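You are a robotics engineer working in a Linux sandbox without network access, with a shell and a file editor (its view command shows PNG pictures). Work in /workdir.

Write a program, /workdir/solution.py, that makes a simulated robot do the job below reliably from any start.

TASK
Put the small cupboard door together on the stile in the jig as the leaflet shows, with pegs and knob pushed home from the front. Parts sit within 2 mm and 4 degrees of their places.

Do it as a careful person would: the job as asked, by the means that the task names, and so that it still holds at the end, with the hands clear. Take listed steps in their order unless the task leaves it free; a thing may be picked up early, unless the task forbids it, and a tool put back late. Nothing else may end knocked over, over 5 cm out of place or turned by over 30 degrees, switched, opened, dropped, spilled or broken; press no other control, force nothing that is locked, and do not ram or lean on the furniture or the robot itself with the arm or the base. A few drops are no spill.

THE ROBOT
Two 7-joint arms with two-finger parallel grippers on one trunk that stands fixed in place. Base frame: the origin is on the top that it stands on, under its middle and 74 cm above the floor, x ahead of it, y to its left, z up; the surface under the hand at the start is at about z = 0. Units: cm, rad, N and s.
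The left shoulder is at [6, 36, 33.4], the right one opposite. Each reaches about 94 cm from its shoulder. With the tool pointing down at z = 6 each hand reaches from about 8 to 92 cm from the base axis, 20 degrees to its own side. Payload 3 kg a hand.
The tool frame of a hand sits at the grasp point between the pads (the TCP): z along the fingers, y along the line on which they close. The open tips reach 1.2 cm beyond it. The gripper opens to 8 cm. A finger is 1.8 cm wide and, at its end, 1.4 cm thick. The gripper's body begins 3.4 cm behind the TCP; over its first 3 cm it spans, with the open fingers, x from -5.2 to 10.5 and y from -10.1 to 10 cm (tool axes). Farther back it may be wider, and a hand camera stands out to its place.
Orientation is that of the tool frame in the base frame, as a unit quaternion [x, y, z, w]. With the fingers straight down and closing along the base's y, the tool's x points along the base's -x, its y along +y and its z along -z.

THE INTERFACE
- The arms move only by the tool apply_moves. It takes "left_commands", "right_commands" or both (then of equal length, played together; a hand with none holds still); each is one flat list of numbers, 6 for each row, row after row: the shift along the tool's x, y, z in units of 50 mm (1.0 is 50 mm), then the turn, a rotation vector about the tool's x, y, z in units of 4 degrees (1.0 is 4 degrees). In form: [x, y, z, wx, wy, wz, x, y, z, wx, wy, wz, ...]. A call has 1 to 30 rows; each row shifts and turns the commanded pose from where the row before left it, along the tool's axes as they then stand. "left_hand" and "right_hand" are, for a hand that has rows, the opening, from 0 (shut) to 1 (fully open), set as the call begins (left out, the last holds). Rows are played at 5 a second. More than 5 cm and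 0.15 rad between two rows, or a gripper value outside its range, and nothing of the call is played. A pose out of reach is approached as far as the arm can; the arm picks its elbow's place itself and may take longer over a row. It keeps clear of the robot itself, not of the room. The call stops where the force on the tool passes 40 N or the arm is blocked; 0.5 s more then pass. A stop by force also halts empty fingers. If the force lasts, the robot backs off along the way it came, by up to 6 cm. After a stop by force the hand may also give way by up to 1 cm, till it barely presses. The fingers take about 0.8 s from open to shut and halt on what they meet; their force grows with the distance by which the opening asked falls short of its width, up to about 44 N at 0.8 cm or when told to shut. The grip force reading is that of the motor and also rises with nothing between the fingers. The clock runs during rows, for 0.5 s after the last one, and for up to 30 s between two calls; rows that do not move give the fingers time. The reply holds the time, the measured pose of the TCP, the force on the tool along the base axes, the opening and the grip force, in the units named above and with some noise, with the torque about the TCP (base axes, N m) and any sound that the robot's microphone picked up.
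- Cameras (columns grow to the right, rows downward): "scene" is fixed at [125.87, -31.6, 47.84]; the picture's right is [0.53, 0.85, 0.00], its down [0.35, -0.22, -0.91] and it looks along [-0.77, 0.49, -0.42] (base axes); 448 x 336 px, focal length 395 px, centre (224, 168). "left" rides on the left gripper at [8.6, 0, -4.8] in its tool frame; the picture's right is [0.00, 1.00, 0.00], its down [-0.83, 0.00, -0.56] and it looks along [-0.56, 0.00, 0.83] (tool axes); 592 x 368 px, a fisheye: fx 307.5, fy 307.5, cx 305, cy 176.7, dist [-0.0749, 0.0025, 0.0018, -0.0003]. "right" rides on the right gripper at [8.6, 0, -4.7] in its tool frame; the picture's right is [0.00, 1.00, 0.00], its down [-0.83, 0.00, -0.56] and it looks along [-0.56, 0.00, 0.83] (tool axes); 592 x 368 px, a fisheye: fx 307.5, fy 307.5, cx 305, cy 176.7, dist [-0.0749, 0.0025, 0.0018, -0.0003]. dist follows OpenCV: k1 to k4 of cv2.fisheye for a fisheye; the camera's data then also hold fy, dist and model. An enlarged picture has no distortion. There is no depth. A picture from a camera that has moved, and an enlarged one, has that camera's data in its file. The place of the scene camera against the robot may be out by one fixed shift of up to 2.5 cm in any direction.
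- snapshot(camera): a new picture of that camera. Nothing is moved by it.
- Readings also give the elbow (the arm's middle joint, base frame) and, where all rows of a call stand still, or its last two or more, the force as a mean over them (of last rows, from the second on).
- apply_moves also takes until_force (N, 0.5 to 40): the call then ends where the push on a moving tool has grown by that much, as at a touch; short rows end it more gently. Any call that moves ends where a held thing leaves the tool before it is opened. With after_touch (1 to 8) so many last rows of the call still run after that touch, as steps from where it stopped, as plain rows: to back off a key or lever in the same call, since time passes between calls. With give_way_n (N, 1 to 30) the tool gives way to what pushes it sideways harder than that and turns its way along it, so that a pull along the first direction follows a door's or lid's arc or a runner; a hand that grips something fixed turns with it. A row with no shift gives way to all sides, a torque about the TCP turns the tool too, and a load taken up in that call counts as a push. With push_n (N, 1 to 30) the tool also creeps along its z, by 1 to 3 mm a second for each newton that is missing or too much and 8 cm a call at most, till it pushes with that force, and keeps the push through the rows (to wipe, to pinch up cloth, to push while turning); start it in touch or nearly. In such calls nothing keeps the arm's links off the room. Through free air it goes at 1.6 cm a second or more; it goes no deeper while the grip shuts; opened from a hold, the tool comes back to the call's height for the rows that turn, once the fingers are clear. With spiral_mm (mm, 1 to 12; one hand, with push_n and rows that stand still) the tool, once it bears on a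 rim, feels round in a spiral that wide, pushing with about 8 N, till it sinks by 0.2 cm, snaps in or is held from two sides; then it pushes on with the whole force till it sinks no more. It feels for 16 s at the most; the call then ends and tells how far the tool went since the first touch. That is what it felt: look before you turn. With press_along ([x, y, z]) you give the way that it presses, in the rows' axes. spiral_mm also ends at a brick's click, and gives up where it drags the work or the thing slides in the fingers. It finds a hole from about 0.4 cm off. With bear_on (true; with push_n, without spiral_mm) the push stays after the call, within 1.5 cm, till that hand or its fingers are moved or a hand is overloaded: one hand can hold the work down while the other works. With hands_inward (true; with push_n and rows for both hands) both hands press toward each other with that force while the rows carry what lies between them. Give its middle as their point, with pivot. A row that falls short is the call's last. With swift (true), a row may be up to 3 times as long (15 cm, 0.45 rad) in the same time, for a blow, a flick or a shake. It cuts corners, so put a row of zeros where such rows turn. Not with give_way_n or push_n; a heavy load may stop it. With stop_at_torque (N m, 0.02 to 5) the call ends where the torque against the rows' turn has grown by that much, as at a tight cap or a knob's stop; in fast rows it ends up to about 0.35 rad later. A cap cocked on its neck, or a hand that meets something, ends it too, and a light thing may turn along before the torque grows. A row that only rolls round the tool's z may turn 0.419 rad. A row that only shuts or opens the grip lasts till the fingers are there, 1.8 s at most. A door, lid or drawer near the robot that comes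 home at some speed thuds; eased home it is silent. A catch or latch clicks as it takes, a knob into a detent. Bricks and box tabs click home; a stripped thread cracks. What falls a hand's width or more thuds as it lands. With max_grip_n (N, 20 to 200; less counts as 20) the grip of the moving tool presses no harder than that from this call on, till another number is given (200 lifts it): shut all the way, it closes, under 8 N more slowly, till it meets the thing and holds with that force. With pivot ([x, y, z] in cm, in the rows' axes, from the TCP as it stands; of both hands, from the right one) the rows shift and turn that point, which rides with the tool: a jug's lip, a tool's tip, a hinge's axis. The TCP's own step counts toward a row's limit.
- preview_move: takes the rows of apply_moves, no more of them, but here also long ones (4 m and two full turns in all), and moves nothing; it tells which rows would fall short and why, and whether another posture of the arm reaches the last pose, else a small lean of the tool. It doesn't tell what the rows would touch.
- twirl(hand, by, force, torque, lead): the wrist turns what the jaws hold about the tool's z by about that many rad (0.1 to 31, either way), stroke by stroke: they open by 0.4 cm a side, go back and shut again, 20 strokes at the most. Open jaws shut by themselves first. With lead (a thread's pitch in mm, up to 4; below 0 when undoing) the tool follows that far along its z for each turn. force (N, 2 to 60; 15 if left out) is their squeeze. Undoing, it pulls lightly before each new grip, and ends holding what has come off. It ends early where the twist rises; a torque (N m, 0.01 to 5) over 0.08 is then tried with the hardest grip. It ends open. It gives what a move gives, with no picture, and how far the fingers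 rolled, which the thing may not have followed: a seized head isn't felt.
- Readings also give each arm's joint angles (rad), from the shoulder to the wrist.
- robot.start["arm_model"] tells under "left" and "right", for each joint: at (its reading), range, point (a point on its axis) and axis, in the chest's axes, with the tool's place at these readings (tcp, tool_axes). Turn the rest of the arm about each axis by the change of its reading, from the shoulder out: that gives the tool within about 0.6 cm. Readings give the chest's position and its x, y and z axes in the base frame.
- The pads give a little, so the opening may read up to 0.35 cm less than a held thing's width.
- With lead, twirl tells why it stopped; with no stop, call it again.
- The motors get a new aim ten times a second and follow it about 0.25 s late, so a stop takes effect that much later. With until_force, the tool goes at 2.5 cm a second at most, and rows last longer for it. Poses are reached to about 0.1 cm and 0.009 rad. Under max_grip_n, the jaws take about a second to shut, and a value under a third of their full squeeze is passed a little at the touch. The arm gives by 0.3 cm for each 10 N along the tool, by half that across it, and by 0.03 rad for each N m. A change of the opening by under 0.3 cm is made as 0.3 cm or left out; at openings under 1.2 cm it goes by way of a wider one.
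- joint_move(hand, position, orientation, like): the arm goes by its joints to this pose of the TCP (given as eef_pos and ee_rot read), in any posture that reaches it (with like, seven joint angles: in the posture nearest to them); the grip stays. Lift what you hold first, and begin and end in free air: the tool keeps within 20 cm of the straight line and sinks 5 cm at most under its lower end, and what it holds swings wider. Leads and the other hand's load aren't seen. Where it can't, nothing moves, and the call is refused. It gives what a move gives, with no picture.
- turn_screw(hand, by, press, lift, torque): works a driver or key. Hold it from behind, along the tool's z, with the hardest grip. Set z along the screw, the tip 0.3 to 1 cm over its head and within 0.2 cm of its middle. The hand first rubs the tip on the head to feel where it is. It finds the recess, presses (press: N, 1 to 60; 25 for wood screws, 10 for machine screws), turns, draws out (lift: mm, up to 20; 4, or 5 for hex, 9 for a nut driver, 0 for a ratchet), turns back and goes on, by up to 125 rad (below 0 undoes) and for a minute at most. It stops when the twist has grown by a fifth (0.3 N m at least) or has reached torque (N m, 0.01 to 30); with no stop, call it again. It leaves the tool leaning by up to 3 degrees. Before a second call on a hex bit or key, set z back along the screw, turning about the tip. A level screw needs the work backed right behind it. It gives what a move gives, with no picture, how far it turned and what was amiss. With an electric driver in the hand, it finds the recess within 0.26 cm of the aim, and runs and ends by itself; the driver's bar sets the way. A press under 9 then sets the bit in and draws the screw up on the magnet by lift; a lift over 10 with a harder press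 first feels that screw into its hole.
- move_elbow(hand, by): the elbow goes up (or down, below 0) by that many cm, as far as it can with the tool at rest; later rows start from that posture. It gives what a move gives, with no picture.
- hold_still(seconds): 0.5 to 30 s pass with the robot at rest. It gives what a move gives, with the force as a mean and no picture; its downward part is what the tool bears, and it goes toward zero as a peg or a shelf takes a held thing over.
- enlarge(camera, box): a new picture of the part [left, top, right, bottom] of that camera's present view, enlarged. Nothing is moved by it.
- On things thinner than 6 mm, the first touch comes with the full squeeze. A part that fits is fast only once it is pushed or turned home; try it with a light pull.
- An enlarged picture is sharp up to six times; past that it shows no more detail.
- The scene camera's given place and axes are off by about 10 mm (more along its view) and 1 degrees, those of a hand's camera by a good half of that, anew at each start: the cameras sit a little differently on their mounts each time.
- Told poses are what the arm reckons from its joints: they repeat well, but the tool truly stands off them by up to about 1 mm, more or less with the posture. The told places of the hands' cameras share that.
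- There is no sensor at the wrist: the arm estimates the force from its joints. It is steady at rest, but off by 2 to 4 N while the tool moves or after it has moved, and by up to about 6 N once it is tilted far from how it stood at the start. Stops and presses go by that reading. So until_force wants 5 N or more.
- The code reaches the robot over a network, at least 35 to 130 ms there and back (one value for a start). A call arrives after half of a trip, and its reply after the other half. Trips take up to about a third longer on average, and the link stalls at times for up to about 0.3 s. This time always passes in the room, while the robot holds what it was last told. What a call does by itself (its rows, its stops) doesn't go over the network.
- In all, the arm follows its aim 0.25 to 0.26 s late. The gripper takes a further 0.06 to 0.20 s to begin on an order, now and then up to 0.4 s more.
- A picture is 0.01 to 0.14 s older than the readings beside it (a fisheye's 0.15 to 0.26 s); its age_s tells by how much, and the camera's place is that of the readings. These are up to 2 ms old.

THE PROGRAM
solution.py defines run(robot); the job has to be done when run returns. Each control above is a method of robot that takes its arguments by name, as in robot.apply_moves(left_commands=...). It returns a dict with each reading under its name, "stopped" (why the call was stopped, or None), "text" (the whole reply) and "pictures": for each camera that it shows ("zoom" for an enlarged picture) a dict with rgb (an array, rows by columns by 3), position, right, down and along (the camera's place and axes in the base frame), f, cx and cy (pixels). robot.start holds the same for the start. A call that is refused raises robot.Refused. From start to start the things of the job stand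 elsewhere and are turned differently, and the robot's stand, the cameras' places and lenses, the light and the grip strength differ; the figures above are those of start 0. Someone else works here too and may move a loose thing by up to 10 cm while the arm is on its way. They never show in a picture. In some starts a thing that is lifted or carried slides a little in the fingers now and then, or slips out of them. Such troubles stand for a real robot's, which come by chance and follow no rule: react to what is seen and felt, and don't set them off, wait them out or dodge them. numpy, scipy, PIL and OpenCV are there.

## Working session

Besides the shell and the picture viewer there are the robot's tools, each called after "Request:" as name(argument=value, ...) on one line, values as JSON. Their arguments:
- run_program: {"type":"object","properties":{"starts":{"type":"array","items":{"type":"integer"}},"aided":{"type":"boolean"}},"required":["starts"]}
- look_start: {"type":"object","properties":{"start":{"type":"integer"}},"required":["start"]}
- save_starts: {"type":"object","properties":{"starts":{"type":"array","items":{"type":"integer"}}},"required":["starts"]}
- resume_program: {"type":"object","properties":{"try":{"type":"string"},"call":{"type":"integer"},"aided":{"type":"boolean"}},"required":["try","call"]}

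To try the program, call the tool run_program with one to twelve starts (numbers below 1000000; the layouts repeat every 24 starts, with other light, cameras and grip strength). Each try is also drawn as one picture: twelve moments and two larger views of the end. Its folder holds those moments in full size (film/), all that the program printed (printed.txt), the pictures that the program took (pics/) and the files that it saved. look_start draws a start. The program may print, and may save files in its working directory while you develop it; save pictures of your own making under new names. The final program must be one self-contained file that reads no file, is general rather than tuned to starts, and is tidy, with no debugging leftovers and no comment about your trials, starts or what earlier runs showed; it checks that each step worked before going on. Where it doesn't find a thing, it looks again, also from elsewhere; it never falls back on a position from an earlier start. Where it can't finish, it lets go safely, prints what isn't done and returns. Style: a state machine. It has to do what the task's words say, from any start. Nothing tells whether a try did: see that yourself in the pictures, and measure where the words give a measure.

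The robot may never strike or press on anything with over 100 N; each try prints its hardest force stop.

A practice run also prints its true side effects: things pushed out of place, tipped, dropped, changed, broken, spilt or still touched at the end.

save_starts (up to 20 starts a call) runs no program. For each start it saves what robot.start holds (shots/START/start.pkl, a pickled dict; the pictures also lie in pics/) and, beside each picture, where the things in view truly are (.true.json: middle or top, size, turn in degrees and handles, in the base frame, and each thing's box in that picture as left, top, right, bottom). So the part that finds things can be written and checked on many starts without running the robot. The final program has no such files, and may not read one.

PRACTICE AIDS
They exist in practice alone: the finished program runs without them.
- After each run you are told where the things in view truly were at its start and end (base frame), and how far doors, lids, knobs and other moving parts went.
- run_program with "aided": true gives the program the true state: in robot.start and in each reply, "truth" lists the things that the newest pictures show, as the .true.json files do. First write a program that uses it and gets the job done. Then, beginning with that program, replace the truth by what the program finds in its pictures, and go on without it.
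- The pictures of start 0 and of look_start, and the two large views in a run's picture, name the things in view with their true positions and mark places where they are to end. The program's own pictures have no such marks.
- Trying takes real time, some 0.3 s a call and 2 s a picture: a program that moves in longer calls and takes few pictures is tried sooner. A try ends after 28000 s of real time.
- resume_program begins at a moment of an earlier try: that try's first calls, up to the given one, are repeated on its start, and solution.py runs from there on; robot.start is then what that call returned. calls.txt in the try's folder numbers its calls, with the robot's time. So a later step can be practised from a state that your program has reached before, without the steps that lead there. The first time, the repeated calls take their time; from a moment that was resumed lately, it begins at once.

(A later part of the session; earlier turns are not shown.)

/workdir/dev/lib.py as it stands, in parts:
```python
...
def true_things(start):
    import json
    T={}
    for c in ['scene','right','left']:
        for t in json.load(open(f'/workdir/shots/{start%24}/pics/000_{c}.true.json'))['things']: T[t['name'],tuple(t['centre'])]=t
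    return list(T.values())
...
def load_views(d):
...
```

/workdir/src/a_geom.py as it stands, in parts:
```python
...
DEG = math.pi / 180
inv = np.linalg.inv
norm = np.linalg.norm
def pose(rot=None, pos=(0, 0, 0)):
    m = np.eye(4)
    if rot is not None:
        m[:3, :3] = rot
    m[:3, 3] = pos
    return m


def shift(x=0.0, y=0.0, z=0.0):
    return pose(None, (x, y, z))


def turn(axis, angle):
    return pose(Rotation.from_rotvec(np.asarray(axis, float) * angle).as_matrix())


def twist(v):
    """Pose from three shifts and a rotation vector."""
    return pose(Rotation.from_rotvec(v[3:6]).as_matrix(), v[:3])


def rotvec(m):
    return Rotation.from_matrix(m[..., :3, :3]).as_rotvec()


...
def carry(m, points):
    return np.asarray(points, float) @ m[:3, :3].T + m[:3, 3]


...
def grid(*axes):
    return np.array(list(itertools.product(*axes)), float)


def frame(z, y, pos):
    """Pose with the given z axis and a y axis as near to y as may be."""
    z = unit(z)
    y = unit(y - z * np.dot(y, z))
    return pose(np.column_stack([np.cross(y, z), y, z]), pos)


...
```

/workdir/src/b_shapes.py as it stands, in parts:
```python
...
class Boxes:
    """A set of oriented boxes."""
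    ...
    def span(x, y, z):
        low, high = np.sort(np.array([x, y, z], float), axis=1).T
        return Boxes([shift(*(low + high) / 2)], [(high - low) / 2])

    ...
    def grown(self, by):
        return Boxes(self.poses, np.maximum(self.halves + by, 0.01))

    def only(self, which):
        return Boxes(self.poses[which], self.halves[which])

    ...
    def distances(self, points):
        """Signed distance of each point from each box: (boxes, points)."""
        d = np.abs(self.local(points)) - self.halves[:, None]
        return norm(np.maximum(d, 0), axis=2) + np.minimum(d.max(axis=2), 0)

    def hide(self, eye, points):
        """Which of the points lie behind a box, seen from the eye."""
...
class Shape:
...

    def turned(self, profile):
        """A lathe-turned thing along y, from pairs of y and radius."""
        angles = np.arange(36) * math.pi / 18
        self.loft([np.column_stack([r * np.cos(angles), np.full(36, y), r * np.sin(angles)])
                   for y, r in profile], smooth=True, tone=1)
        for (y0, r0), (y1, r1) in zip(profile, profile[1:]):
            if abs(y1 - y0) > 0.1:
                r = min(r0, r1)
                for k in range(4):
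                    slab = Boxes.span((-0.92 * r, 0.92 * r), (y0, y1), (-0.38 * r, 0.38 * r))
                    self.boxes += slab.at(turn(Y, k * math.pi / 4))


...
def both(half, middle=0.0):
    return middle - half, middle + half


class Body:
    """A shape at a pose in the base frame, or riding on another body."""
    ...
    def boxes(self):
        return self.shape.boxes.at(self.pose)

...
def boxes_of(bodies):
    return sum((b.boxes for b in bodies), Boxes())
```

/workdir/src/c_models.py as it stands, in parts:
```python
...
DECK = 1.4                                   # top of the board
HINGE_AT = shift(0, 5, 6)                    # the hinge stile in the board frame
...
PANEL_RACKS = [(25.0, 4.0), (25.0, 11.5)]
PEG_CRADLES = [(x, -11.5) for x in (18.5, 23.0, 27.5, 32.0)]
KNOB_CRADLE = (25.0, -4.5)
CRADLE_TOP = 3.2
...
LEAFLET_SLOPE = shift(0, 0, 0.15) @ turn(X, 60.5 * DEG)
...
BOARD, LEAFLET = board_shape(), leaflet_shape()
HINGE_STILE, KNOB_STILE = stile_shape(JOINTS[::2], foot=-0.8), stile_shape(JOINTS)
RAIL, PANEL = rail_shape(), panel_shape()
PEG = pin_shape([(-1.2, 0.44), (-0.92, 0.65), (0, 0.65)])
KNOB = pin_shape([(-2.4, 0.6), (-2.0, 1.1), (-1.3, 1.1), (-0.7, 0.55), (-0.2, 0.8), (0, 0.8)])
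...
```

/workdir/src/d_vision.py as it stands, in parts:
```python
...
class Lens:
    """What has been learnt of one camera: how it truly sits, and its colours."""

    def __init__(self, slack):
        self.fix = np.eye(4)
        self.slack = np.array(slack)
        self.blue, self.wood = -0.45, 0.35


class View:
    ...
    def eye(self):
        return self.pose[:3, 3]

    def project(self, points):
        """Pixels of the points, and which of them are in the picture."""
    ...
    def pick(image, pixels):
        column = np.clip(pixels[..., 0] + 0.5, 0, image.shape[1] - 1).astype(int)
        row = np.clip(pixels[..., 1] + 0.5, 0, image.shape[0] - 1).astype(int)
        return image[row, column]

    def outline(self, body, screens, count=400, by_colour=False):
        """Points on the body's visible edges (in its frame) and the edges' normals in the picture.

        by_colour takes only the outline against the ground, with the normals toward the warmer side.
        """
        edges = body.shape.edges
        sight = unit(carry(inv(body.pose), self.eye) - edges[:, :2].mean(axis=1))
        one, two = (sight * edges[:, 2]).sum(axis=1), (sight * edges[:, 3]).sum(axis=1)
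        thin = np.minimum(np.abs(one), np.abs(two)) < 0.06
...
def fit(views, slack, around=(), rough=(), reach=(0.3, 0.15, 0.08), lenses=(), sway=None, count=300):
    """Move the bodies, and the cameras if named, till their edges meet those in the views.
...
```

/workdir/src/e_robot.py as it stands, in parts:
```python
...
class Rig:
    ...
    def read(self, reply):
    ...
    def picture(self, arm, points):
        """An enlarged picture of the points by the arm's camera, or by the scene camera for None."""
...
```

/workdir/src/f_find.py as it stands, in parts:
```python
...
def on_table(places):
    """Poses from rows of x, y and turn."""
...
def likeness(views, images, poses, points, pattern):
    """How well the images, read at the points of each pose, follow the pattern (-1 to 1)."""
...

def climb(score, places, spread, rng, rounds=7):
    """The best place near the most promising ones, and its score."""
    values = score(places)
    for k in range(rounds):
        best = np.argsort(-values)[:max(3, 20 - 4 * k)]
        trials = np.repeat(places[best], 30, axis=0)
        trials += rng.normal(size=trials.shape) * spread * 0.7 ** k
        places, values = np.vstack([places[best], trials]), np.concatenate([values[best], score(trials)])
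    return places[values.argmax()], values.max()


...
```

```bash
cd /workdir; python3 - <<'E'
p='src/d_vision.py'; s=open(p).read()
s=s.replace('''    """What has been learnt of one camera: how it truly sits, and its colours."""

    def __init__(self, slack):
        self.fix = np.eye(4)
        self.slack = np.array(slack)
        self.blue, self.wood = -0.45, 0.35
''','''    """How a camera truly sits against its told pose, how far that may be, and the board's warmth in it."""

    def __init__(self, slack):
        self.fix, self.slack, self.blue = np.eye(4), np.array(slack), -0.24
''')
s=s.replace('''    def outline(self, body''','''    def covered(self, boxes):
        """The pixels that the boxes cover."""
        mask = np.zeros(self.valid.shape, np.uint8)
        for m, half in zip(inv(self.pose) @ boxes.poses, boxes.halves):
            p = carry(m, CORNERS * half)
            ahead, behind = p[p[:, 2] > 1], p[p[:, 2] <= 1]
            if len(ahead):
                cuts = [a + (b - a) * (a[2] - 1) / (a[2] - b[2]) for a in ahead for b in behind]
                p = np.vstack([ahead] + cuts)
                pixels = np.clip(self.centre + self.f * p[:, :2] / p[:, 2:], -3e4, 3e4)
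                cv2.fillConvexPoly(mask, cv2.convexHull(pixels.round().astype(np.int32)), 1)
        return mask > 0

    def blue(self, board, around):
        """The warmth of the board's blue in this picture."""
        points = carry(board.pose, grid(np.arange(-33, 34, 1.5), np.arange(-15, 16, 1.5), [DECK + 0.05]))
        pixels, seen = self.project(points)
        seen[seen] = ~(boxes_of(around) + self.robot_boxes).hide(self.eye, points[seen])
        if seen.sum() > 30:
            self.lens.blue = float(np.percentile(self.pick(self.warmth, pixels[seen]), 45))
        return self.lens.blue

    def outline(self, body''')
open(p,'w').write(s)
p='src/a_geom.py'; s=open(p).read()
s=s.replace("def frame(z, y, pos):","CORNERS = grid((-1, 1), (-1, 1), (-1, 1))\n\n\ndef frame(z, y, pos):")
open(p,'w').write(s)
p='src/b_shapes.py'; s=open(p).read()
s=s.replace('''    def turned(self, profile):''','''    def probes(self, depth, count):
        """Points that lie so deep under the skin (outside, if below 0), the most spread out first."""
        rng = np.random.default_rng(0)
        corners = np.concatenate([carry(m, CORNERS * h) for m, h in zip(self.boxes.poses, self.boxes.halves)])
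        cloud = rng.uniform(corners.min(axis=0) - 1, corners.max(axis=0) + 1, (30000, 3))
        cloud = cloud[np.abs(self.boxes.distances(cloud).min(axis=0) + depth) < 0.06]
        far, chosen = norm(cloud - cloud.mean(axis=0), axis=1) + 100, []
        for _ in range(count):
            chosen.append(cloud[far.argmax()])
            far = np.minimum(far, norm(cloud - chosen[-1], axis=1))
        return np.array(chosen)

    def turned(self, profile):''')
open(p,'w').write(s)
E
cat >> src/f_find.py <<'E'


def find_leaflet(views, board, rng):
    """The leaflet behind the board: a white sheet against all that is round it."""
    inner = np.vstack([grid(np.arange(-20, 21, 2), (0.7, 29), [0]), grid((-20.4, 20.4), np.arange(1, 29, 2), [0])])
    outer = np.vstack([grid(np.arange(-20, 21, 2), [31.5], [0]), grid((-23, 23), np.arange(1, 29, 2), [0])])
    points = np.vstack([carry(LEAFLET_SLOPE, np.vstack([inner, outer])), grid(np.arange(-20, 21, 2), [-1.5], [0])])
    pattern = np.where(np.arange(len(points)) < len(inner), 1.0, -1.0)
    images = [cv2.GaussianBlur(np.log(v.light + 12) + np.minimum(v.warmth, 0.08), (0, 0), v.f / 200) for v in views]
    places = grid(np.arange(-24, 25, 2), np.arange(14, 42, 1.5), np.arange(-30, 31, 4) * DEG)
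    place, score = climb(lambda p: likeness(views, images, board.pose @ on_table(p), points, pattern),
                         places, np.array([1.0, 1.0, 0.03]), rng)
    return board.pose @ on_table(place)[0], score


class Hull:
    """Where in space all pictures show wood that belongs to no known body."""

    def __init__(self, views, board, known):
        self.views, self.board, self.known = views, board, known
        self.solids = boxes_of(known) + Boxes.span(both(99), both(99), (-9, 0)).at(board.pose)
        raised = boxes_of([b for b in known if b.kind != "leaflet"])
        raised = raised.only(raised.halves[:, 0] < 30).grown(0.05)
        self.woods, self.shown = [], []
        for view in views:
            warmth = view.warmth - view.blue(board, known)
            self.woods.append(np.clip((warmth - 0.27) / 0.09, 0, 1))
            self.shown.append(~view.covered(raised + view.robot_boxes))

    def at(self, points):
        """The share of the pictures that show wood at each point."""
        total, count = 0.2, 0.6
        for view, wood, shown in zip(self.views, self.woods, self.shown):
            pixels, seen = view.project(points)
            seen &= view.pick(shown, pixels)
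            total, count = total + seen * view.pick(wood, pixels), count + seen
        return np.clip((total / count - 0.45) / 0.45, 0, 1)

    def free(self, points):
        flat = points.reshape(-1, 3)
        near = self.solids.distances(flat[::7]).min(axis=1) < 2
        return (self.solids.only(near).distances(flat).min(axis=0, initial=1) > -0.05).reshape(points.shape[:-1])

    def filling(self, poses, inner, outer=None):
        """How well a shape with these inner and outer points fills the hull at each pose."""
        spots = inner @ poses[:, :3, :3].transpose(0, 2, 1) + poses[:, None, :3, 3]
        if outer is None:
            return self.at(spots).mean(axis=1)
        return (self.at(spots) * self.free(spots)).mean(axis=1) - 0.6 * self.filling(poses, outer)

    def places(self, shape, near, within, rng, count=6):
        """The likeliest poses of the shape within so far from a point."""
        inner, outer = shape.probes(0.2, 60), shape.probes(-0.6, 40)
        size = norm(inner, axis=1).max()
        step = min(1.0, 0.3 * size)
        middle = carry(inv(self.board.pose), near)
        cells = [np.arange(max(m - within, a), min(m + within, b), step) for m, a, b in zip(middle, (-52, -26), (46, 36))]
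        seeds = carry(self.board.pose, np.stack(np.meshgrid(*cells, np.arange(0.6, 12, step)), -1).reshape(-1, 3))
        seeds = seeds[self.at(seeds) > 0.65]
        seeds = seeds[self.solids.distances(seeds).min(axis=0) > 0.3]
        if not len(seeds):
            return []
        lying = [turn(Z, a) @ m for a in np.arange(0, 360, 12) * DEG for m in (np.eye(4), turn(X, 90 * DEG), turn(Y, 90 * DEG))]
        turns = np.concatenate([lying, [pose(m) for m in Rotation.random(150, rng).as_matrix()]])
        poses = np.tile(turns, (min(len(seeds), 700), 1, 1))
        poses[:, :3, 3] = np.repeat(rng.permutation(seeds)[:700], len(turns), axis=0)
        poses = poses[np.argsort(-self.filling(poses, 0.8 * inner[:3]))[:6000]]
        poses = poses[np.argsort(-self.filling(poses, inner[:30]))[:1500]]
        scores, found = self.filling(poses, inner, outer), []
        for _ in range(count):
            start = poses[scores.argmax()]
            scores[(norm(poses[:, :3, 3] - start[:3, 3], axis=1) < 0.3 * size)
                   & (np.abs(np.einsum("nab,ab->nb", poses[:, :3, :3], start[:3, :3])).min(axis=1) > 0.8)] = -1
            best, score = climb(lambda p: self.filling(start @ twists(p), inner, outer), np.zeros((1, 6)),
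                                np.array([0.4, 0.4, 0.4, 0.12, 0.12, 0.12]), rng, 6, 4)
            found.append((score, start @ twist(best)))
        return sorted(found, key=lambda f: -f[0])
E
python3 - <<'E'
p='/workdir/src/f_find.py'; s=open(p).read()
s=s.replace("def climb(score, places, spread, rng, rounds=7):","def climb(score, places, spread, rng, rounds=7, width=20):").replace("[:max(3, 20 - 4 * k)]","[:max(3, width - 4 * k)]").replace("start @ twists(p)","start @ twist(p)")
open(p,'w').write(s)
p='/workdir/src/a_geom.py'; s=open(p).read()
s=s.replace('''    """Pose from three shifts and a rotation vector."""
    return pose(Rotation.from_rotvec(v[3:6]).as_matrix(), v[:3])
''','''    """Pose from three shifts and a rotation vector, or poses from rows of them."""
    v = np.array(v, float)
    m = np.tile(np.eye(4), v.shape[:-1] + (1, 1))
    m[..., :3, :3], m[..., :3, 3] = Rotation.from_rotvec(v[..., 3:]).as_matrix(), v[..., :3]
    return m
''')
open(p,'w').write(s)
E
cat >> dev/lib.py <<'E'
def cached(d):
    s=int(d.split('start')[1]); rig,v0,vs,truth=load_views(d); B,L=pickle.load(open('/workdir/dev/cache.pkl','rb'))[d]
    rig.left.lens.fix,rig.right.lens.fix,rig.scene_lens.fix=L
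    board=Body('board',BOARD,B); hinge=Body('hinge',HINGE_STILE,HINGE_AT,board)
    stile=Body('stile',KNOB_STILE,shift(0,-11,3)@turn(X,math.pi),board)
    panels=[Body('panel',PANEL,shift(x,y,6.45),board) for x,y in PANEL_RACKS]
    pins=[Body('peg',PEG,shift(x,y,CRADLE_TOP),board) for x,y in PEG_CRADLES]+[Body('knob',KNOB,shift(*KNOB_CRADLE,CRADLE_TOP),board)]
    return rig,vs,[board,hinge,stile]+panels+pins,true_things(s)
SURVEYS=sorted(glob.glob('/workdir/runs/009*')+glob.glob('/workdir/runs/010*'))
E
cat > dev/t10.py <<'E'
exec(open('/workdir/dev/lib.py').read())
for d in SURVEYS[int(sys.argv[1]):int(sys.argv[2])]:
    rig,vs,bodies,truth=cached(d); board=bodies[0]; t=time.process_time()
    LP,sc=find_leaflet(vs,board,rig.rng); lf=Body('leaflet',LEAFLET,LP)
    r=fit(vs,{lf:[1,1,.01,.001,.001,.05]},bodies,reach=(.8,.4,.2))
    tl=[(x['centre'],x['yaw']) for x in truth if 'leaflet' in x['name']]
    print(d[-7:],'leaflet',round(sc,2),r[lf],carry(lf.pose,[0,9.65,0])[:2],round(rotvec(lf.pose)[2]/DEG),tl,round(time.process_time()-t,1)); bodies.append(lf)
    tr=[x for x in truth if 'rail' in x['name']]
    for k in range(4):
        t=time.process_time()
        h=Hull(vs,board,bodies); out=[]
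        for sc,m in h.places(RAIL,board.middle,60,rig.rng,4):
            b=Body('rail',RAIL,m); r=fit(vs,{b:[.5,.5,.5,.1,.1,.3]},bodies,reach=(.5,.3,.2,.1),count=100); out.append((r[b][0],sc,b))
        if not out: print('  none'); break
        hit,sc,b=max(out,key=lambda o:o[0]+o[1]); bodies.append(b)
        x=min(tr,key=lambda x:norm(b.middle-x['centre']))
        print('  ',[(round(o[0],2),round(float(o[1]),2)) for o in out],'err',b.middle-x['centre'],'up',np.abs(b.pose[2,:3]).round(2),x['tilt'],round(time.process_time()-t,1))
E
python3 dev/t10.py 0 7 > /tmp/a & python3 dev/t10.py 7 14 > /tmp/b; wait; cat /tmp/a /tmp/b
```

```text
_start0 leaflet 0.55 (0.5392535392535392, 1554) [ 26.652 -17.712] 126 [([27.8, -17.7, 13.3], 127.0)] 0.6
   [(0.32, 0.56), (0.19, 0.55), (0.18, 0.51), (0.19, 0.51)] err [-5.736 14.382 -7.01 ] up [0.99 0.14 0.03] 0 2.1
   [(0.65, 0.65), (0.41, 0.59), (0.17, 0.54), (0.16, 0.53)] err [-0.02  -0.005  0.011] up [0.01 1.   0.  ] 90 2.0
   [(0.38, 0.62), (0.2, 0.52), (0.21, 0.51), (0.16, 0.51)] err [ 6.903  1.345 -1.023] up [1.   0.1  0.01] 90 1.8
   [(0.16, 0.56), (0.18, 0.55), (0.18, 0.55), (0.21, 0.53)] err [-1.701 12.052 -3.203] up [0.17 0.98 0.09] 0 1.8
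start17 leaflet 0.49 (0.3834635416666667, 1536) [ 18.696 -20.64 ] 133 [] 0.6
   [(0.29, 0.53), (0.21, 0.5), (0.27, 0.49), (0.26, 0.48)] err [ 31.481 -24.096  -0.521] up [0.96 0.29 0.03] 90 1.8
   [(0.2, 0.57), (0.15, 0.52), (0.24, 0.51), (0.22, 0.51)] err [ 30.121 -24.465   5.358] up [0.74 0.63 0.23] 90 1.7
   [(0.13, 0.5), (0.2, 0.49), (0.22, 0.49), (0.25, 0.49)] err [12.689 -2.786 -0.411] up [0.41 0.88 0.23] 90 1.9
   [(0.22, 0.58), (0.2, 0.58), (0.14, 0.54), (0.17, 0.52)] err [12.351 -1.54   3.604] up [0.9  0.36 0.24] 90 1.9
start27 leaflet 0.62 (0.7298517085751128, 1551) [ 24.187 -20.526] 146 [] 0.6
   [(0.16, 0.53), (0.23, 0.52), (0.15, 0.52), (0.18, 0.51)] err [10.468 21.075  3.584] up [0.93 0.33 0.16] 90 1.6
   [(0.29, 0.55), (0.18, 0.54), (0.24, 0.51), (0.17, 0.51)] err [ 4.546 28.743  6.024] up [0.99 0.01 0.16] 90 1.8
   [(0.29, 0.54), (0.18, 0.54), (0.28, 0.53), (0.18, 0.51)] err [-5.43  33.785 -1.125] up [1.   0.07 0.01] 90 1.9
   [(0.17, 0.61), (0.18, 0.58), (0.19, 0.58), (0.14, 0.54)] err [-2.93  32.52   2.949] up [0.93 0.36 0.02] 90 1.8
start28 leaflet 0.53 (0.5998578535891969, 1407) [25.665  2.609] 145 [([25.7, 3.0, 13.3], 144.0)] 0.6
   [(0.25, 0.57), (0.24, 0.53), (0.22, 0.53), (0.2, 0.52)] err [ 19.269 -11.025  -0.871] up [1.   0.02 0.02] 90 1.9
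   [(0.38, 0.59), (0.29, 0.58), (0.22, 0.57), (0.18, 0.56)] err [-16.212  23.334   7.803] up [0.18 0.03 0.98] 90 1.9
   [(0.16, 0.56), (0.2, 0.55), (0.16, 0.55), (0.22, 0.53)] err [ 22.023 -15.192   4.525] up [1.   0.04 0.07] 90 1.8
   [(0.22, 0.57), (0.23, 0.54), (0.17, 0.51), (0.2, 0.51)] err [13.906 -5.295  1.714] up [0.93 0.12 0.35] 90 1.9
start29 leaflet 0.55 (0.4220360824742268, 1552) [ 28.205 -30.704] 129 [] 0.6
   [(0.19, 0.55), (0.13, 0.53), (0.2, 0.53), (0.17, 0.52)] err [12.139 22.895  0.94 ] up [0.68 0.66 0.32] 90 1.7
   [(0.23, 0.55), (0.26, 0.54), (0.16, 0.53), (0.19, 0.52)] err [18.794 33.945  1.454] up [0.5  0.46 0.73] 90 1.7
   [(0.1, 0.59), (0.2, 0.55), (0.18, 0.53), (0.16, 0.49)] err [19.446 14.804 -1.511] up [0.52 0.82 0.24] 90 1.8
   [(0.28, 0.6), (0.15, 0.59), (0.16, 0.56), (0.25, 0.55)] err [27.997  1.856 -3.526] up [0.93 0.35 0.03] 90 1.8
start30 leaflet 0.51 (0.42245989304812837, 1496) [ 23.254 -21.545] 121 [([24.4, -20.9, 13.3], 122.0)] 0.6
   [(0.26, 0.63), (0.23, 0.59), (0.21, 0.55), (0.18, 0.52)] err [-8.363 37.199  2.352] up [0.71 0.56 0.43] 90 1.7
   [(0.22, 0.59), (0.33, 0.57), (0.13, 0.54), (0.19, 0.52)] err [9.086 3.416 9.322] up [0.05 0.85 0.53] 90 1.7
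   [(0.2, 0.57), (0.19, 0.54), (0.18, 0.53), (0.17, 0.52)] err [ 6.663 20.887  2.402] up [0.28 0.58 0.76] 90 1.7
   [(0.25, 0.56), (0.16, 0.52), (0.2, 0.51), (0.12, 0.5)] err [ 9.857 13.038 -0.892] up [1.   0.01 0.01] 90 1.8
start31 leaflet 0.55 (0.8199233716475096, 1827) [ 27.418 -21.977] 134 [([27.3, -22.1, 13.3], 134.0)] 0.6
   [(0.67, 0.78), (0.23, 0.57), (0.25, 0.55), (0.16, 0.53)] err [-0.103  0.188  0.06 ] up [0. 0. 1.] 0 2.0
   [(0.2, 0.55), (0.3, 0.55), (0.17, 0.54), (0.21, 0.53)] err [16.46  11.271 -3.637] up [0.56 0.42 0.71] 0 1.8
   [(0.28, 0.58), (0.25, 0.55), (0.23, 0.55), (0.15, 0.53)] err [14.908 12.315  4.166] up [0.51 0.47 0.72] 90 1.9
   [(0.19, 0.55), (0.24, 0.54), (0.17, 0.53), (0.18, 0.53)] err [21.238  4.5   -0.228] up [0.93 0.35 0.05] 90 1.9
start35 leaflet 0.54 (0.687539531941809, 1581) [26.614  1.677] 129 [([26.7, 1.9, 13.3], 129.0)] 0.6
   [(0.27, 0.57), (0.3, 0.56), (0.19, 0.56), (0.22, 0.56)] err [-7.485 29.226  3.602] up [0.28 0.96 0.07] 90 1.9
   [(0.22, 0.58), (0.22, 0.58), (0.22, 0.51), (0.19, 0.5)] err [12.052  9.575 -0.643] up [0.98 0.18 0.  ] 90 1.8
   [(0.25, 0.59), (0.21, 0.54), (0.16, 0.53), (0.15, 0.49)] err [-0.013 21.624 -0.522] up [0.99 0.14 0.  ] 90 1.8
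   [(0.18, 0.53), (0.13, 0.5), (0.14, 0.5), (0.15, 0.48)] err [ 4.182 17.671  3.443] up [0.99 0.13 0.11] 90 1.8
start36 leaflet 0.63 (0.5323981295925184, 1497) [ 24.525 -25.199] 127 [([24.7, -24.8, 13.3], 126.0)] 0.6
   [(0.28, 0.6), (0.27, 0.56), (0.28, 0.56), (0.26, 0.54)] err [ 2.185 10.27  -0.994] up [1.   0.02 0.06] 90 1.8
   [(0.16, 0.58), (0.16, 0.57), (0.16, 0.56), (0.22, 0.55)] err [ 3.167 10.065  9.214] up [0.28 0.12 0.95] 90 1.7
   [(0.25, 0.62), (0.16, 0.58), (0.28, 0.55), (0.16, 0.54)] err [15.872 -0.408  0.123] up [0.75 0.06 0.65] 90 1.7
   [(0.21, 0.59), (0.17, 0.57), (0.19, 0.56), (0.16, 0.56)] err [7.129 5.617 5.545] up [0.07 0.07 1.  ] 90 1.7
start37 leaflet 0.47 (0.4682799215173316, 1529) [ 26.589 -26.196] 124 [([27.4, -24.9, 13.3], 123.0)] 0.6
   [(0.26, 0.66), (0.22, 0.57), (0.29, 0.57), (0.24, 0.53)] err [-10.532  22.234  -1.454] up [0.79 0.48 0.38] 0 1.5
   [(0.24, 0.54), (0.25, 0.54), (0.17, 0.54), (0.17, 0.53)] err [ 2.193  6.875 -7.407] up [0.03 1.   0.01] 0 1.6
   [(0.2, 0.59), (0.2, 0.56), (0.17, 0.54), (0.17, 0.52)] err [ 2.097  9.111 -4.666] up [0.81 0.59 0.08] 0 1.8
   [(0.18, 0.57), (0.28, 0.56), (0.15, 0.53), (0.19, 0.52)] err [15.754 -7.77  -6.652] up [1.   0.06 0.01] 0 1.7
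start40 leaflet 0.53 (0.5349344978165939, 1374) [ 25.356 -26.042] 136 [] 0.6
   [(0.22, 0.59), (0.24, 0.56), (0.36, 0.52), (0.35, 0.51)] err [ 3.325 50.242 -0.55 ] up [0.11 0.96 0.25] 90 1.7
   [(0.23, 0.59), (0.23, 0.57), (0.25, 0.54), (0.2, 0.5)] err [13.031  4.318 -5.302] up [0.94 0.32 0.12] 0 1.7
   [(0.7, 0.79), (0.34, 0.69), (0.19, 0.65), (0.21, 0.54)] err [0.018 0.154 0.172] up [0. 0. 1.] 0 1.8
   [(0.26, 0.59), (0.24, 0.58), (0.16, 0.58), (0.22, 0.57)] err [-17.039  30.593   2.994] up [0.36 0.93 0.05] 0 1.9
start42 leaflet 0.58 (0.6552984165651644, 1642) [ 22.416 -16.41 ] 137 [] 0.7
   [(0.18, 0.52), (0.15, 0.51), (0.15, 0.5), (0.2, 0.5)] err [3.614 6.804 1.7  ] up [0.79 0.47 0.39] 90 1.8
   [(0.11, 0.53), (0.16, 0.53), (0.18, 0.53), (0.15, 0.52)] err [25.206 16.379  0.799] up [0.65 0.65 0.39] 90 1.7
   [(0.19, 0.59), (0.22, 0.58), (0.16, 0.57), (0.17, 0.55)] err [30.333 -5.208  2.635] up [0.74 0.66 0.11] 90 1.8
   [(0.85, 0.79), (0.21, 0.64), (0.13, 0.53), (0.21, 0.52)] err [-0.018  0.078 -0.109] up [0.   1.   0.01] 90 1.9
start44 leaflet 0.6 (0.7945118059987237, 1567) [26.493  7.615] 137 [] 0.6
   [(0.28, 0.6), (0.27, 0.59), (0.23, 0.59), (0.24, 0.59)] err [9.829 3.514 8.438] up [0.87 0.49 0.1 ] 90 1.8
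   [(0.26, 0.59), (0.19, 0.55), (0.19, 0.55), (0.24, 0.55)] err [8.966 2.6   5.854] up [0.57 0.74 0.36] 90 2.1
   [(0.27, 0.51), (0.21, 0.48), (0.21, 0.47), (0.27, 0.47)] err [ 9.377  6.149 -0.478] up [0.61 0.8  0.01] 90 1.9
   [(0.82, 0.77), (0.46, 0.7), (0.51, 0.69), (0.25, 0.55)] err [-0.013  0.079 -0.063] up [0.   1.   0.02] 90 2.0
start45 leaflet 0.48 (0.6154960173787111, 1381) [ 25.951 -27.916] 145 [] 0.6
   [(0.37, 0.63), (0.18, 0.59), (0.21, 0.58), (0.24, 0.56)] err [-16.377  42.608   4.118] up [0.88 0.39 0.26] 90 1.9
   [(0.22, 0.58), (0.24, 0.54), (0.26, 0.51), (0.21, 0.51)] err [18.149  3.513  0.017] up [0.96 0.13 0.25] 90 1.8
   [(0.24, 0.59), (0.21, 0.56), (0.2, 0.56), (0.23, 0.52)] err [-7.442 34.313  4.361] up [0.92 0.26 0.31] 90 1.6
   [(0.16, 0.6), (0.28, 0.59), (0.24, 0.58), (0.21, 0.53)] err [  7.755 -15.888   1.343] up [0.65 0.21 0.73] 0 1.7
```

```bash
cd /workdir; python3 - <<'E'
p='/workdir/src/f_find.py'; s=open(p).read()
s=s.replace('''            self.woods.append(np.clip((warmth - 0.27) / 0.09, 0, 1))
            self.shown.append(~view.covered(raised + view.robot_boxes))
''','''            wood = cv2.dilate(np.clip((warmth - 0.25) / 0.1, 0, 1), np.ones((2, 2)))
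            self.woods.append(np.log(0.2 + 0.8 * wood))
            self.shown.append(~view.covered(raised + view.robot_boxes))
''')
s=s.replace('''        """The share of the pictures that show wood at each point."""
        total, count = 0.2, 0.6
''','''        """How sure the pictures are of wood at each point (0 to 1)."""
        total = count = 0
''').replace("        return np.clip((total / count - 0.45) / 0.45, 0, 1)\n","        return np.exp(total) * np.clip((count - 1) / 2, 0, 1)\n")
s=s.replace("zip(middle, (-52, -26), (46, 36))","zip(middle, (-52, -20.5), (46, 36))").replace("seeds[self.at(seeds) > 0.65]","seeds[self.at(seeds) > 0.4]")
s=s.replace('''    inner = np.vstack([grid(np.arange(-20, 21, 2), (0.7, 29), [0]), grid((-20.4, 20.4), np.arange(1, 29, 2), [0])])
    outer = np.vstack([grid(np.arange(-20, 21, 2), [31.5], [0]), grid((-23, 23), np.arange(1, 29, 2), [0])])
    points = np.vstack([carry(LEAFLET_SLOPE, np.vstack([inner, outer])), grid(np.arange(-20, 21, 2), [-1.5], [0])])
    pattern = np.where(np.arange(len(points)) < len(inner), 1.0, -1.0)
''','''    rings = [np.vstack([grid(np.arange(-20, 21, 2), (-out, 29.7 + out), [0]),
                        grid((-21 - out, 21 + out), np.arange(1, 29, 2), [0])]) for out in (-1.2, -0.4, 0.4, 1.2)]
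    points = carry(LEAFLET_SLOPE, np.vstack(rings))
    pattern = np.repeat([1.0, -1.0], len(points) // 2)
''')
open(p,'w').write(s)
E
python3 dev/t10.py 0 7 > /tmp/a & python3 dev/t10.py 7 14 > /tmp/b; wait; cat /tmp/a /tmp/b
```

```text
_start0 leaflet 0.48 (0.7873671044402751, 1599) [ 27.709 -17.631] 127 [([27.8, -17.7, 13.3], 127.0)] 1.3
   [(0.46, 0.82), (0.68, 0.81), (0.44, 0.74), (0.33, 0.67)] err [ 0.013  0.032 -0.031] up [0.01 0.   1.  ] 0 2.2
   [(0.79, 0.84), (0.73, 0.77), (0.29, 0.67), (0.25, 0.66)] err [-0.102  0.023  0.119] up [0.02 1.   0.  ] 90 2.1
   [(0.74, 0.77), (0.5, 0.75), (0.33, 0.66), (0.32, 0.65)] err [-0.006  0.003  0.02 ] up [0.01 1.   0.01] 90 2.0
   [(0.4, 0.72), (0.24, 0.66), (0.31, 0.56), (0.29, 0.52)] err [ 22.559 -35.972   6.103] up [0.03 0.83 0.56] 90 1.8
start17 leaflet 0.45 (0.7215189873417721, 1580) [ 19.49  -19.934] 134 [] 1.1
   [(0.82, 0.81), (0.52, 0.75), (0.34, 0.73), (0.2, 0.62)] err [-0.048  0.107  0.003] up [0.02 1.   0.01] 90 2.0
   [(0.81, 0.76), (0.35, 0.72), (0.33, 0.69), (0.21, 0.6)] err [0.023 0.038 0.112] up [0.04 1.   0.  ] 90 1.8
   [(0.26, 0.64), (0.24, 0.63), (0.27, 0.58), (0.27, 0.56)] err [ 28.489 -24.96    6.711] up [0.64 0.28 0.71] 90 1.8
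   [(0.82, 0.8), (0.34, 0.75), (0.46, 0.74), (0.35, 0.74)] err [0.035 0.014 0.108] up [0.7  0.35 0.62] 52 1.9
start27 leaflet 0.59 (0.7595099935525468, 1551) [ 24.204 -20.472] 145 [] 1.2
   [(0.75, 0.93), (0.7, 0.91), (0.73, 0.82), (0.28, 0.68)] err [-0.074  0.034  0.001] up [0. 0. 1.] 0 2.0
   [(0.84, 0.86), (0.8, 0.83), (0.49, 0.79), (0.34, 0.73)] err [-0.133  0.004  0.009] up [0.01 1.   0.  ] 90 2.2
   [(0.79, 0.81), (0.42, 0.8), (0.39, 0.73), (0.32, 0.64)] err [-0.162  0.084 -0.001] up [0. 1. 0.] 90 2.2
   [(0.24, 0.59), (0.37, 0.59), (0.27, 0.57), (0.24, 0.54)] err [ -2.486 -14.386   0.276] up [0.99 0.1  0.01] 90 2.0
start28 leaflet 0.47 (0.6307583274273565, 1411) [25.708  2.767] 144 [([25.7, 3.0, 13.3], 144.0)] 1.2
   [(0.4, 0.76), (0.38, 0.74), (0.51, 0.74), (0.31, 0.71)] err [ 32.805 -34.402   4.749] up [0.32 0.95 0.05] 90 1.9
   [(0.31, 0.78), (0.72, 0.73), (0.41, 0.7), (0.34, 0.67)] err [-0.112 -0.022  0.143] up [0.02 1.   0.  ] 90 1.9
   [(0.79, 0.77), (0.45, 0.66), (0.38, 0.65), (0.41, 0.61)] err [-0.092  0.044  0.019] up [0.03 1.   0.  ] 90 1.8
   [(0.23, 0.67), (0.4, 0.65), (0.37, 0.64), (0.24, 0.6)] err [ 21.446 -35.498   8.313] up [0.82 0.11 0.56] 90 1.7
start29 leaflet 0.49 (0.7796923076923077, 1625) [ 29.176 -30.296] 129 [] 1.2
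   [(0.8, 0.86), (0.82, 0.85), (0.51, 0.84), (0.43, 0.76)] err [-0.151  0.118  0.08 ] up [0.03 1.   0.01] 90 2.0
   [(0.79, 0.86), (0.32, 0.76), (0.26, 0.62), (0.19, 0.55)] err [-0.126 -0.011  0.002] up [0.02 1.   0.  ] 90 1.9
   [(0.39, 0.76), (0.34, 0.6), (0.27, 0.59), (0.26, 0.5)] err [0.233 0.709 0.095] up [0.84 0.55 0.  ] 90 1.9
   [(0.24, 0.63), (0.28, 0.59), (0.36, 0.59), (0.25, 0.52)] err [ -2.898 -14.501   2.46 ] up [0.92 0.3  0.26] 90 2.0
start30 leaflet 0.42 (0.7191516709511568, 1556) [ 24.323 -21.043] 122 [([24.4, -20.9, 13.3], 122.0)] 1.2
   [(0.81, 0.82), (0.79, 0.82), (0.37, 0.71), (0.23, 0.69)] err [-0.001 -0.047  0.069] up [0.01 1.   0.01] 90 1.7
   [(0.36, 0.69), (0.4, 0.68), (0.44, 0.66), (0.24, 0.61)] err [-11.787 -36.786   5.083] up [0.2  0.97 0.12] 90 1.6
   [(0.8, 0.82), (0.76, 0.78), (0.33, 0.73), (0.25, 0.71)] err [-0.085 -0.089  0.045] up [0.02 1.   0.01] 90 2.0
   [(0.28, 0.65), (0.24, 0.63), (0.33, 0.61), (0.32, 0.56)] err [10.231  2.17   7.694] up [0.73 0.35 0.58] 90 1.7
start31 leaflet 0.5 (0.7333333333333333, 1815) [ 27.28  -22.102] 134 [([27.3, -22.1, 13.3], 134.0)] 1.2
   [(0.67, 0.85), (0.76, 0.82), (0.39, 0.73), (0.35, 0.7)] err [-0.141  0.136  0.066] up [0. 1. 0.] 90 2.1
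   [(0.68, 0.8), (0.41, 0.8), (0.37, 0.73), (0.36, 0.63)] err [-0.105  0.19   0.041] up [0. 0. 1.] 0 2.2
   [(0.69, 0.82), (0.35, 0.72), (0.31, 0.72), (0.34, 0.71)] err [-0.055  0.229  0.029] up [0. 1. 0.] 90 2.1
   [(0.25, 0.77), (0.33, 0.68), (0.41, 0.67), (0.53, 0.65)] err [-40.367  43.74    3.912] up [0.07 0.93 0.36] 90 1.8
start35 leaflet 0.5 (0.6963946869070209, 1581) [26.614  1.679] 129 [([26.7, 1.9, 13.3], 129.0)] 1.3
   [(0.33, 0.65), (0.45, 0.64), (0.21, 0.63), (0.48, 0.61)] err [-15.553  50.182   5.306] up [0.89 0.44 0.1 ] 90 1.8
   [(0.73, 0.93), (0.8, 0.84), (0.39, 0.79), (0.36, 0.76)] err [ 0.03  -0.067  0.105] up [0. 0. 1.] 0 2.0
   [(0.85, 0.83), (0.85, 0.82), (0.42, 0.79), (0.23, 0.64)] err [-0.007 -0.022  0.159] up [0.02 1.   0.01] 90 2.2
   [(0.84, 0.82), (0.42, 0.78), (0.2, 0.66), (0.27, 0.64)] err [-0.043 -0.043  0.116] up [0.01 1.   0.  ] 90 2.1
start36 leaflet 0.56 (0.7431984074319841, 1507) [ 24.571 -24.99 ] 126 [([24.7, -24.8, 13.3], 126.0)] 1.2
   [(0.74, 0.86), (0.62, 0.81), (0.42, 0.74), (0.3, 0.71)] err [-0.12  -0.103 -0.148] up [0.02 1.   0.  ] 90 2.1
   [(0.56, 0.81), (0.62, 0.81), (0.45, 0.77), (0.3, 0.75)] err [-0.056 -0.067 -0.159] up [0.02 1.   0.01] 90 2.0
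   [(0.69, 0.74), (0.33, 0.73), (0.25, 0.67), (0.25, 0.59)] err [ 0.04   0.012 -0.196] up [0.01 1.   0.  ] 90 2.0
   [(0.26, 0.63), (0.33, 0.62), (0.21, 0.58), (0.26, 0.57)] err [-16.486  -9.998   2.323] up [0.86 0.47 0.18] 90 2.0
start37 leaflet 0.41 (0.6908517350157729, 1585) [ 27.339 -25.454] 124 [([27.4, -24.9, 13.3], 123.0)] 1.2
   [(0.8, 0.9), (0.21, 0.75), (0.47, 0.74), (0.19, 0.62)] err [ 0.039  0.037 -0.092] up [0. 0. 1.] 0 1.7
   [(0.43, 0.67), (0.47, 0.66), (0.18, 0.64), (0.32, 0.64)] err [ -4.019 -28.851   5.076] up [0.18 0.98 0.01] 90 1.8
   [(0.41, 0.67), (0.22, 0.65), (0.18, 0.62), (0.21, 0.59)] err [-13.852 -28.783   6.503] up [0.24 0.95 0.19] 90 1.9
   [(0.19, 0.63), (0.18, 0.62), (0.45, 0.59), (0.28, 0.59)] err [-10.711 -34.169   7.947] up [1.   0.08 0.02] 90 1.8
start40 leaflet 0.46 (0.6912280701754386, 1425) [ 25.641 -25.27 ] 135 [] 1.2
   [(0.44, 0.83), (0.51, 0.83), (0.41, 0.78), (0.38, 0.72)] err [ 0.022  0.163 -0.662] up [0. 0. 1.] 0 1.9
   [(0.65, 0.78), (0.21, 0.72), (0.18, 0.67), (0.29, 0.61)] err [0.184 0.104 0.211] up [0.04 1.   0.  ] 90 1.8
   [(0.24, 0.69), (0.26, 0.69), (0.24, 0.62), (0.25, 0.59)] err [-16.513  30.566   3.275] up [0.52 0.64 0.56] 0 1.8
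   [(0.28, 0.64), (0.22, 0.62), (0.31, 0.58), (0.2, 0.56)] err [ -9.222 -12.948   1.821] up [0.18 0.87 0.45] 90 1.9
start42 leaflet 0.54 (0.7942260442260443, 1628) [ 22.44  -16.103] 136 [] 1.2
   [(0.85, 0.85), (0.8, 0.79), (0.31, 0.76), (0.37, 0.7)] err [-0.078  0.055 -0.076] up [0.   1.   0.01] 90 1.9
   [(0.77, 0.75), (0.3, 0.71), (0.19, 0.66), (0.31, 0.61)] err [-0.069  0.087 -0.069] up [0.02 1.   0.01] 90 1.9
   [(0.13, 0.71), (0.24, 0.65), (0.23, 0.65), (0.32, 0.61)] err [-35.232  24.327   7.651] up [0.1  0.76 0.64] 90 1.8
   [(0.25, 0.57), (0.28, 0.52), (0.27, 0.48), (0.19, 0.47)] err [-30.267   3.939   2.445] up [0.98 0.18 0.1 ] 90 1.9
start44 leaflet 0.53 (0.7951499680918953, 1567) [26.493  7.614] 137 [] 1.1
   [(0.33, 0.78), (0.27, 0.56), (0.32, 0.53), (0.21, 0.5)] err [0.033 0.195 0.247] up [0.99 0.17 0.03] 90 1.9
   [(0.3, 0.74), (0.25, 0.63), (0.18, 0.63), (0.19, 0.53)] err [0.989 7.057 6.287] up [0.89 0.41 0.2 ] 90 1.8
   [(0.38, 0.76), (0.42, 0.71), (0.53, 0.53), (0.31, 0.53)] err [-0.063  0.352  0.316] up [0.99 0.11 0.01] 90 1.8
   [(0.38, 0.56), (0.39, 0.55), (0.39, 0.53), (0.57, 0.5)] err [-44.551  10.508   7.552] up [0.17 0.96 0.23] 90 1.7
start45 leaflet 0.42 (0.7508922198429693, 1401) [ 25.843 -27.431] 146 [] 1.2
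   [(0.22, 0.7), (0.27, 0.68), (0.2, 0.67), (0.53, 0.65)] err [ -0.354 -26.697  -1.496] up [0.26 0.96 0.03] 0 1.7
   [(0.58, 0.95), (0.24, 0.7), (0.3, 0.69), (0.32, 0.67)] err [-0.009  0.138  0.043] up [0.01 0.   1.  ] 0 1.9
   [(0.65, 0.85), (0.25, 0.68), (0.26, 0.67), (0.21, 0.65)] err [0.049 0.129 0.09 ] up [1.   0.02 0.02] 90 1.8
   [(0.21, 0.72), (0.25, 0.71), (0.27, 0.68), (0.21, 0.65)] err [19.771 -2.54   6.684] up [0.94 0.21 0.26] 90 1.8
```

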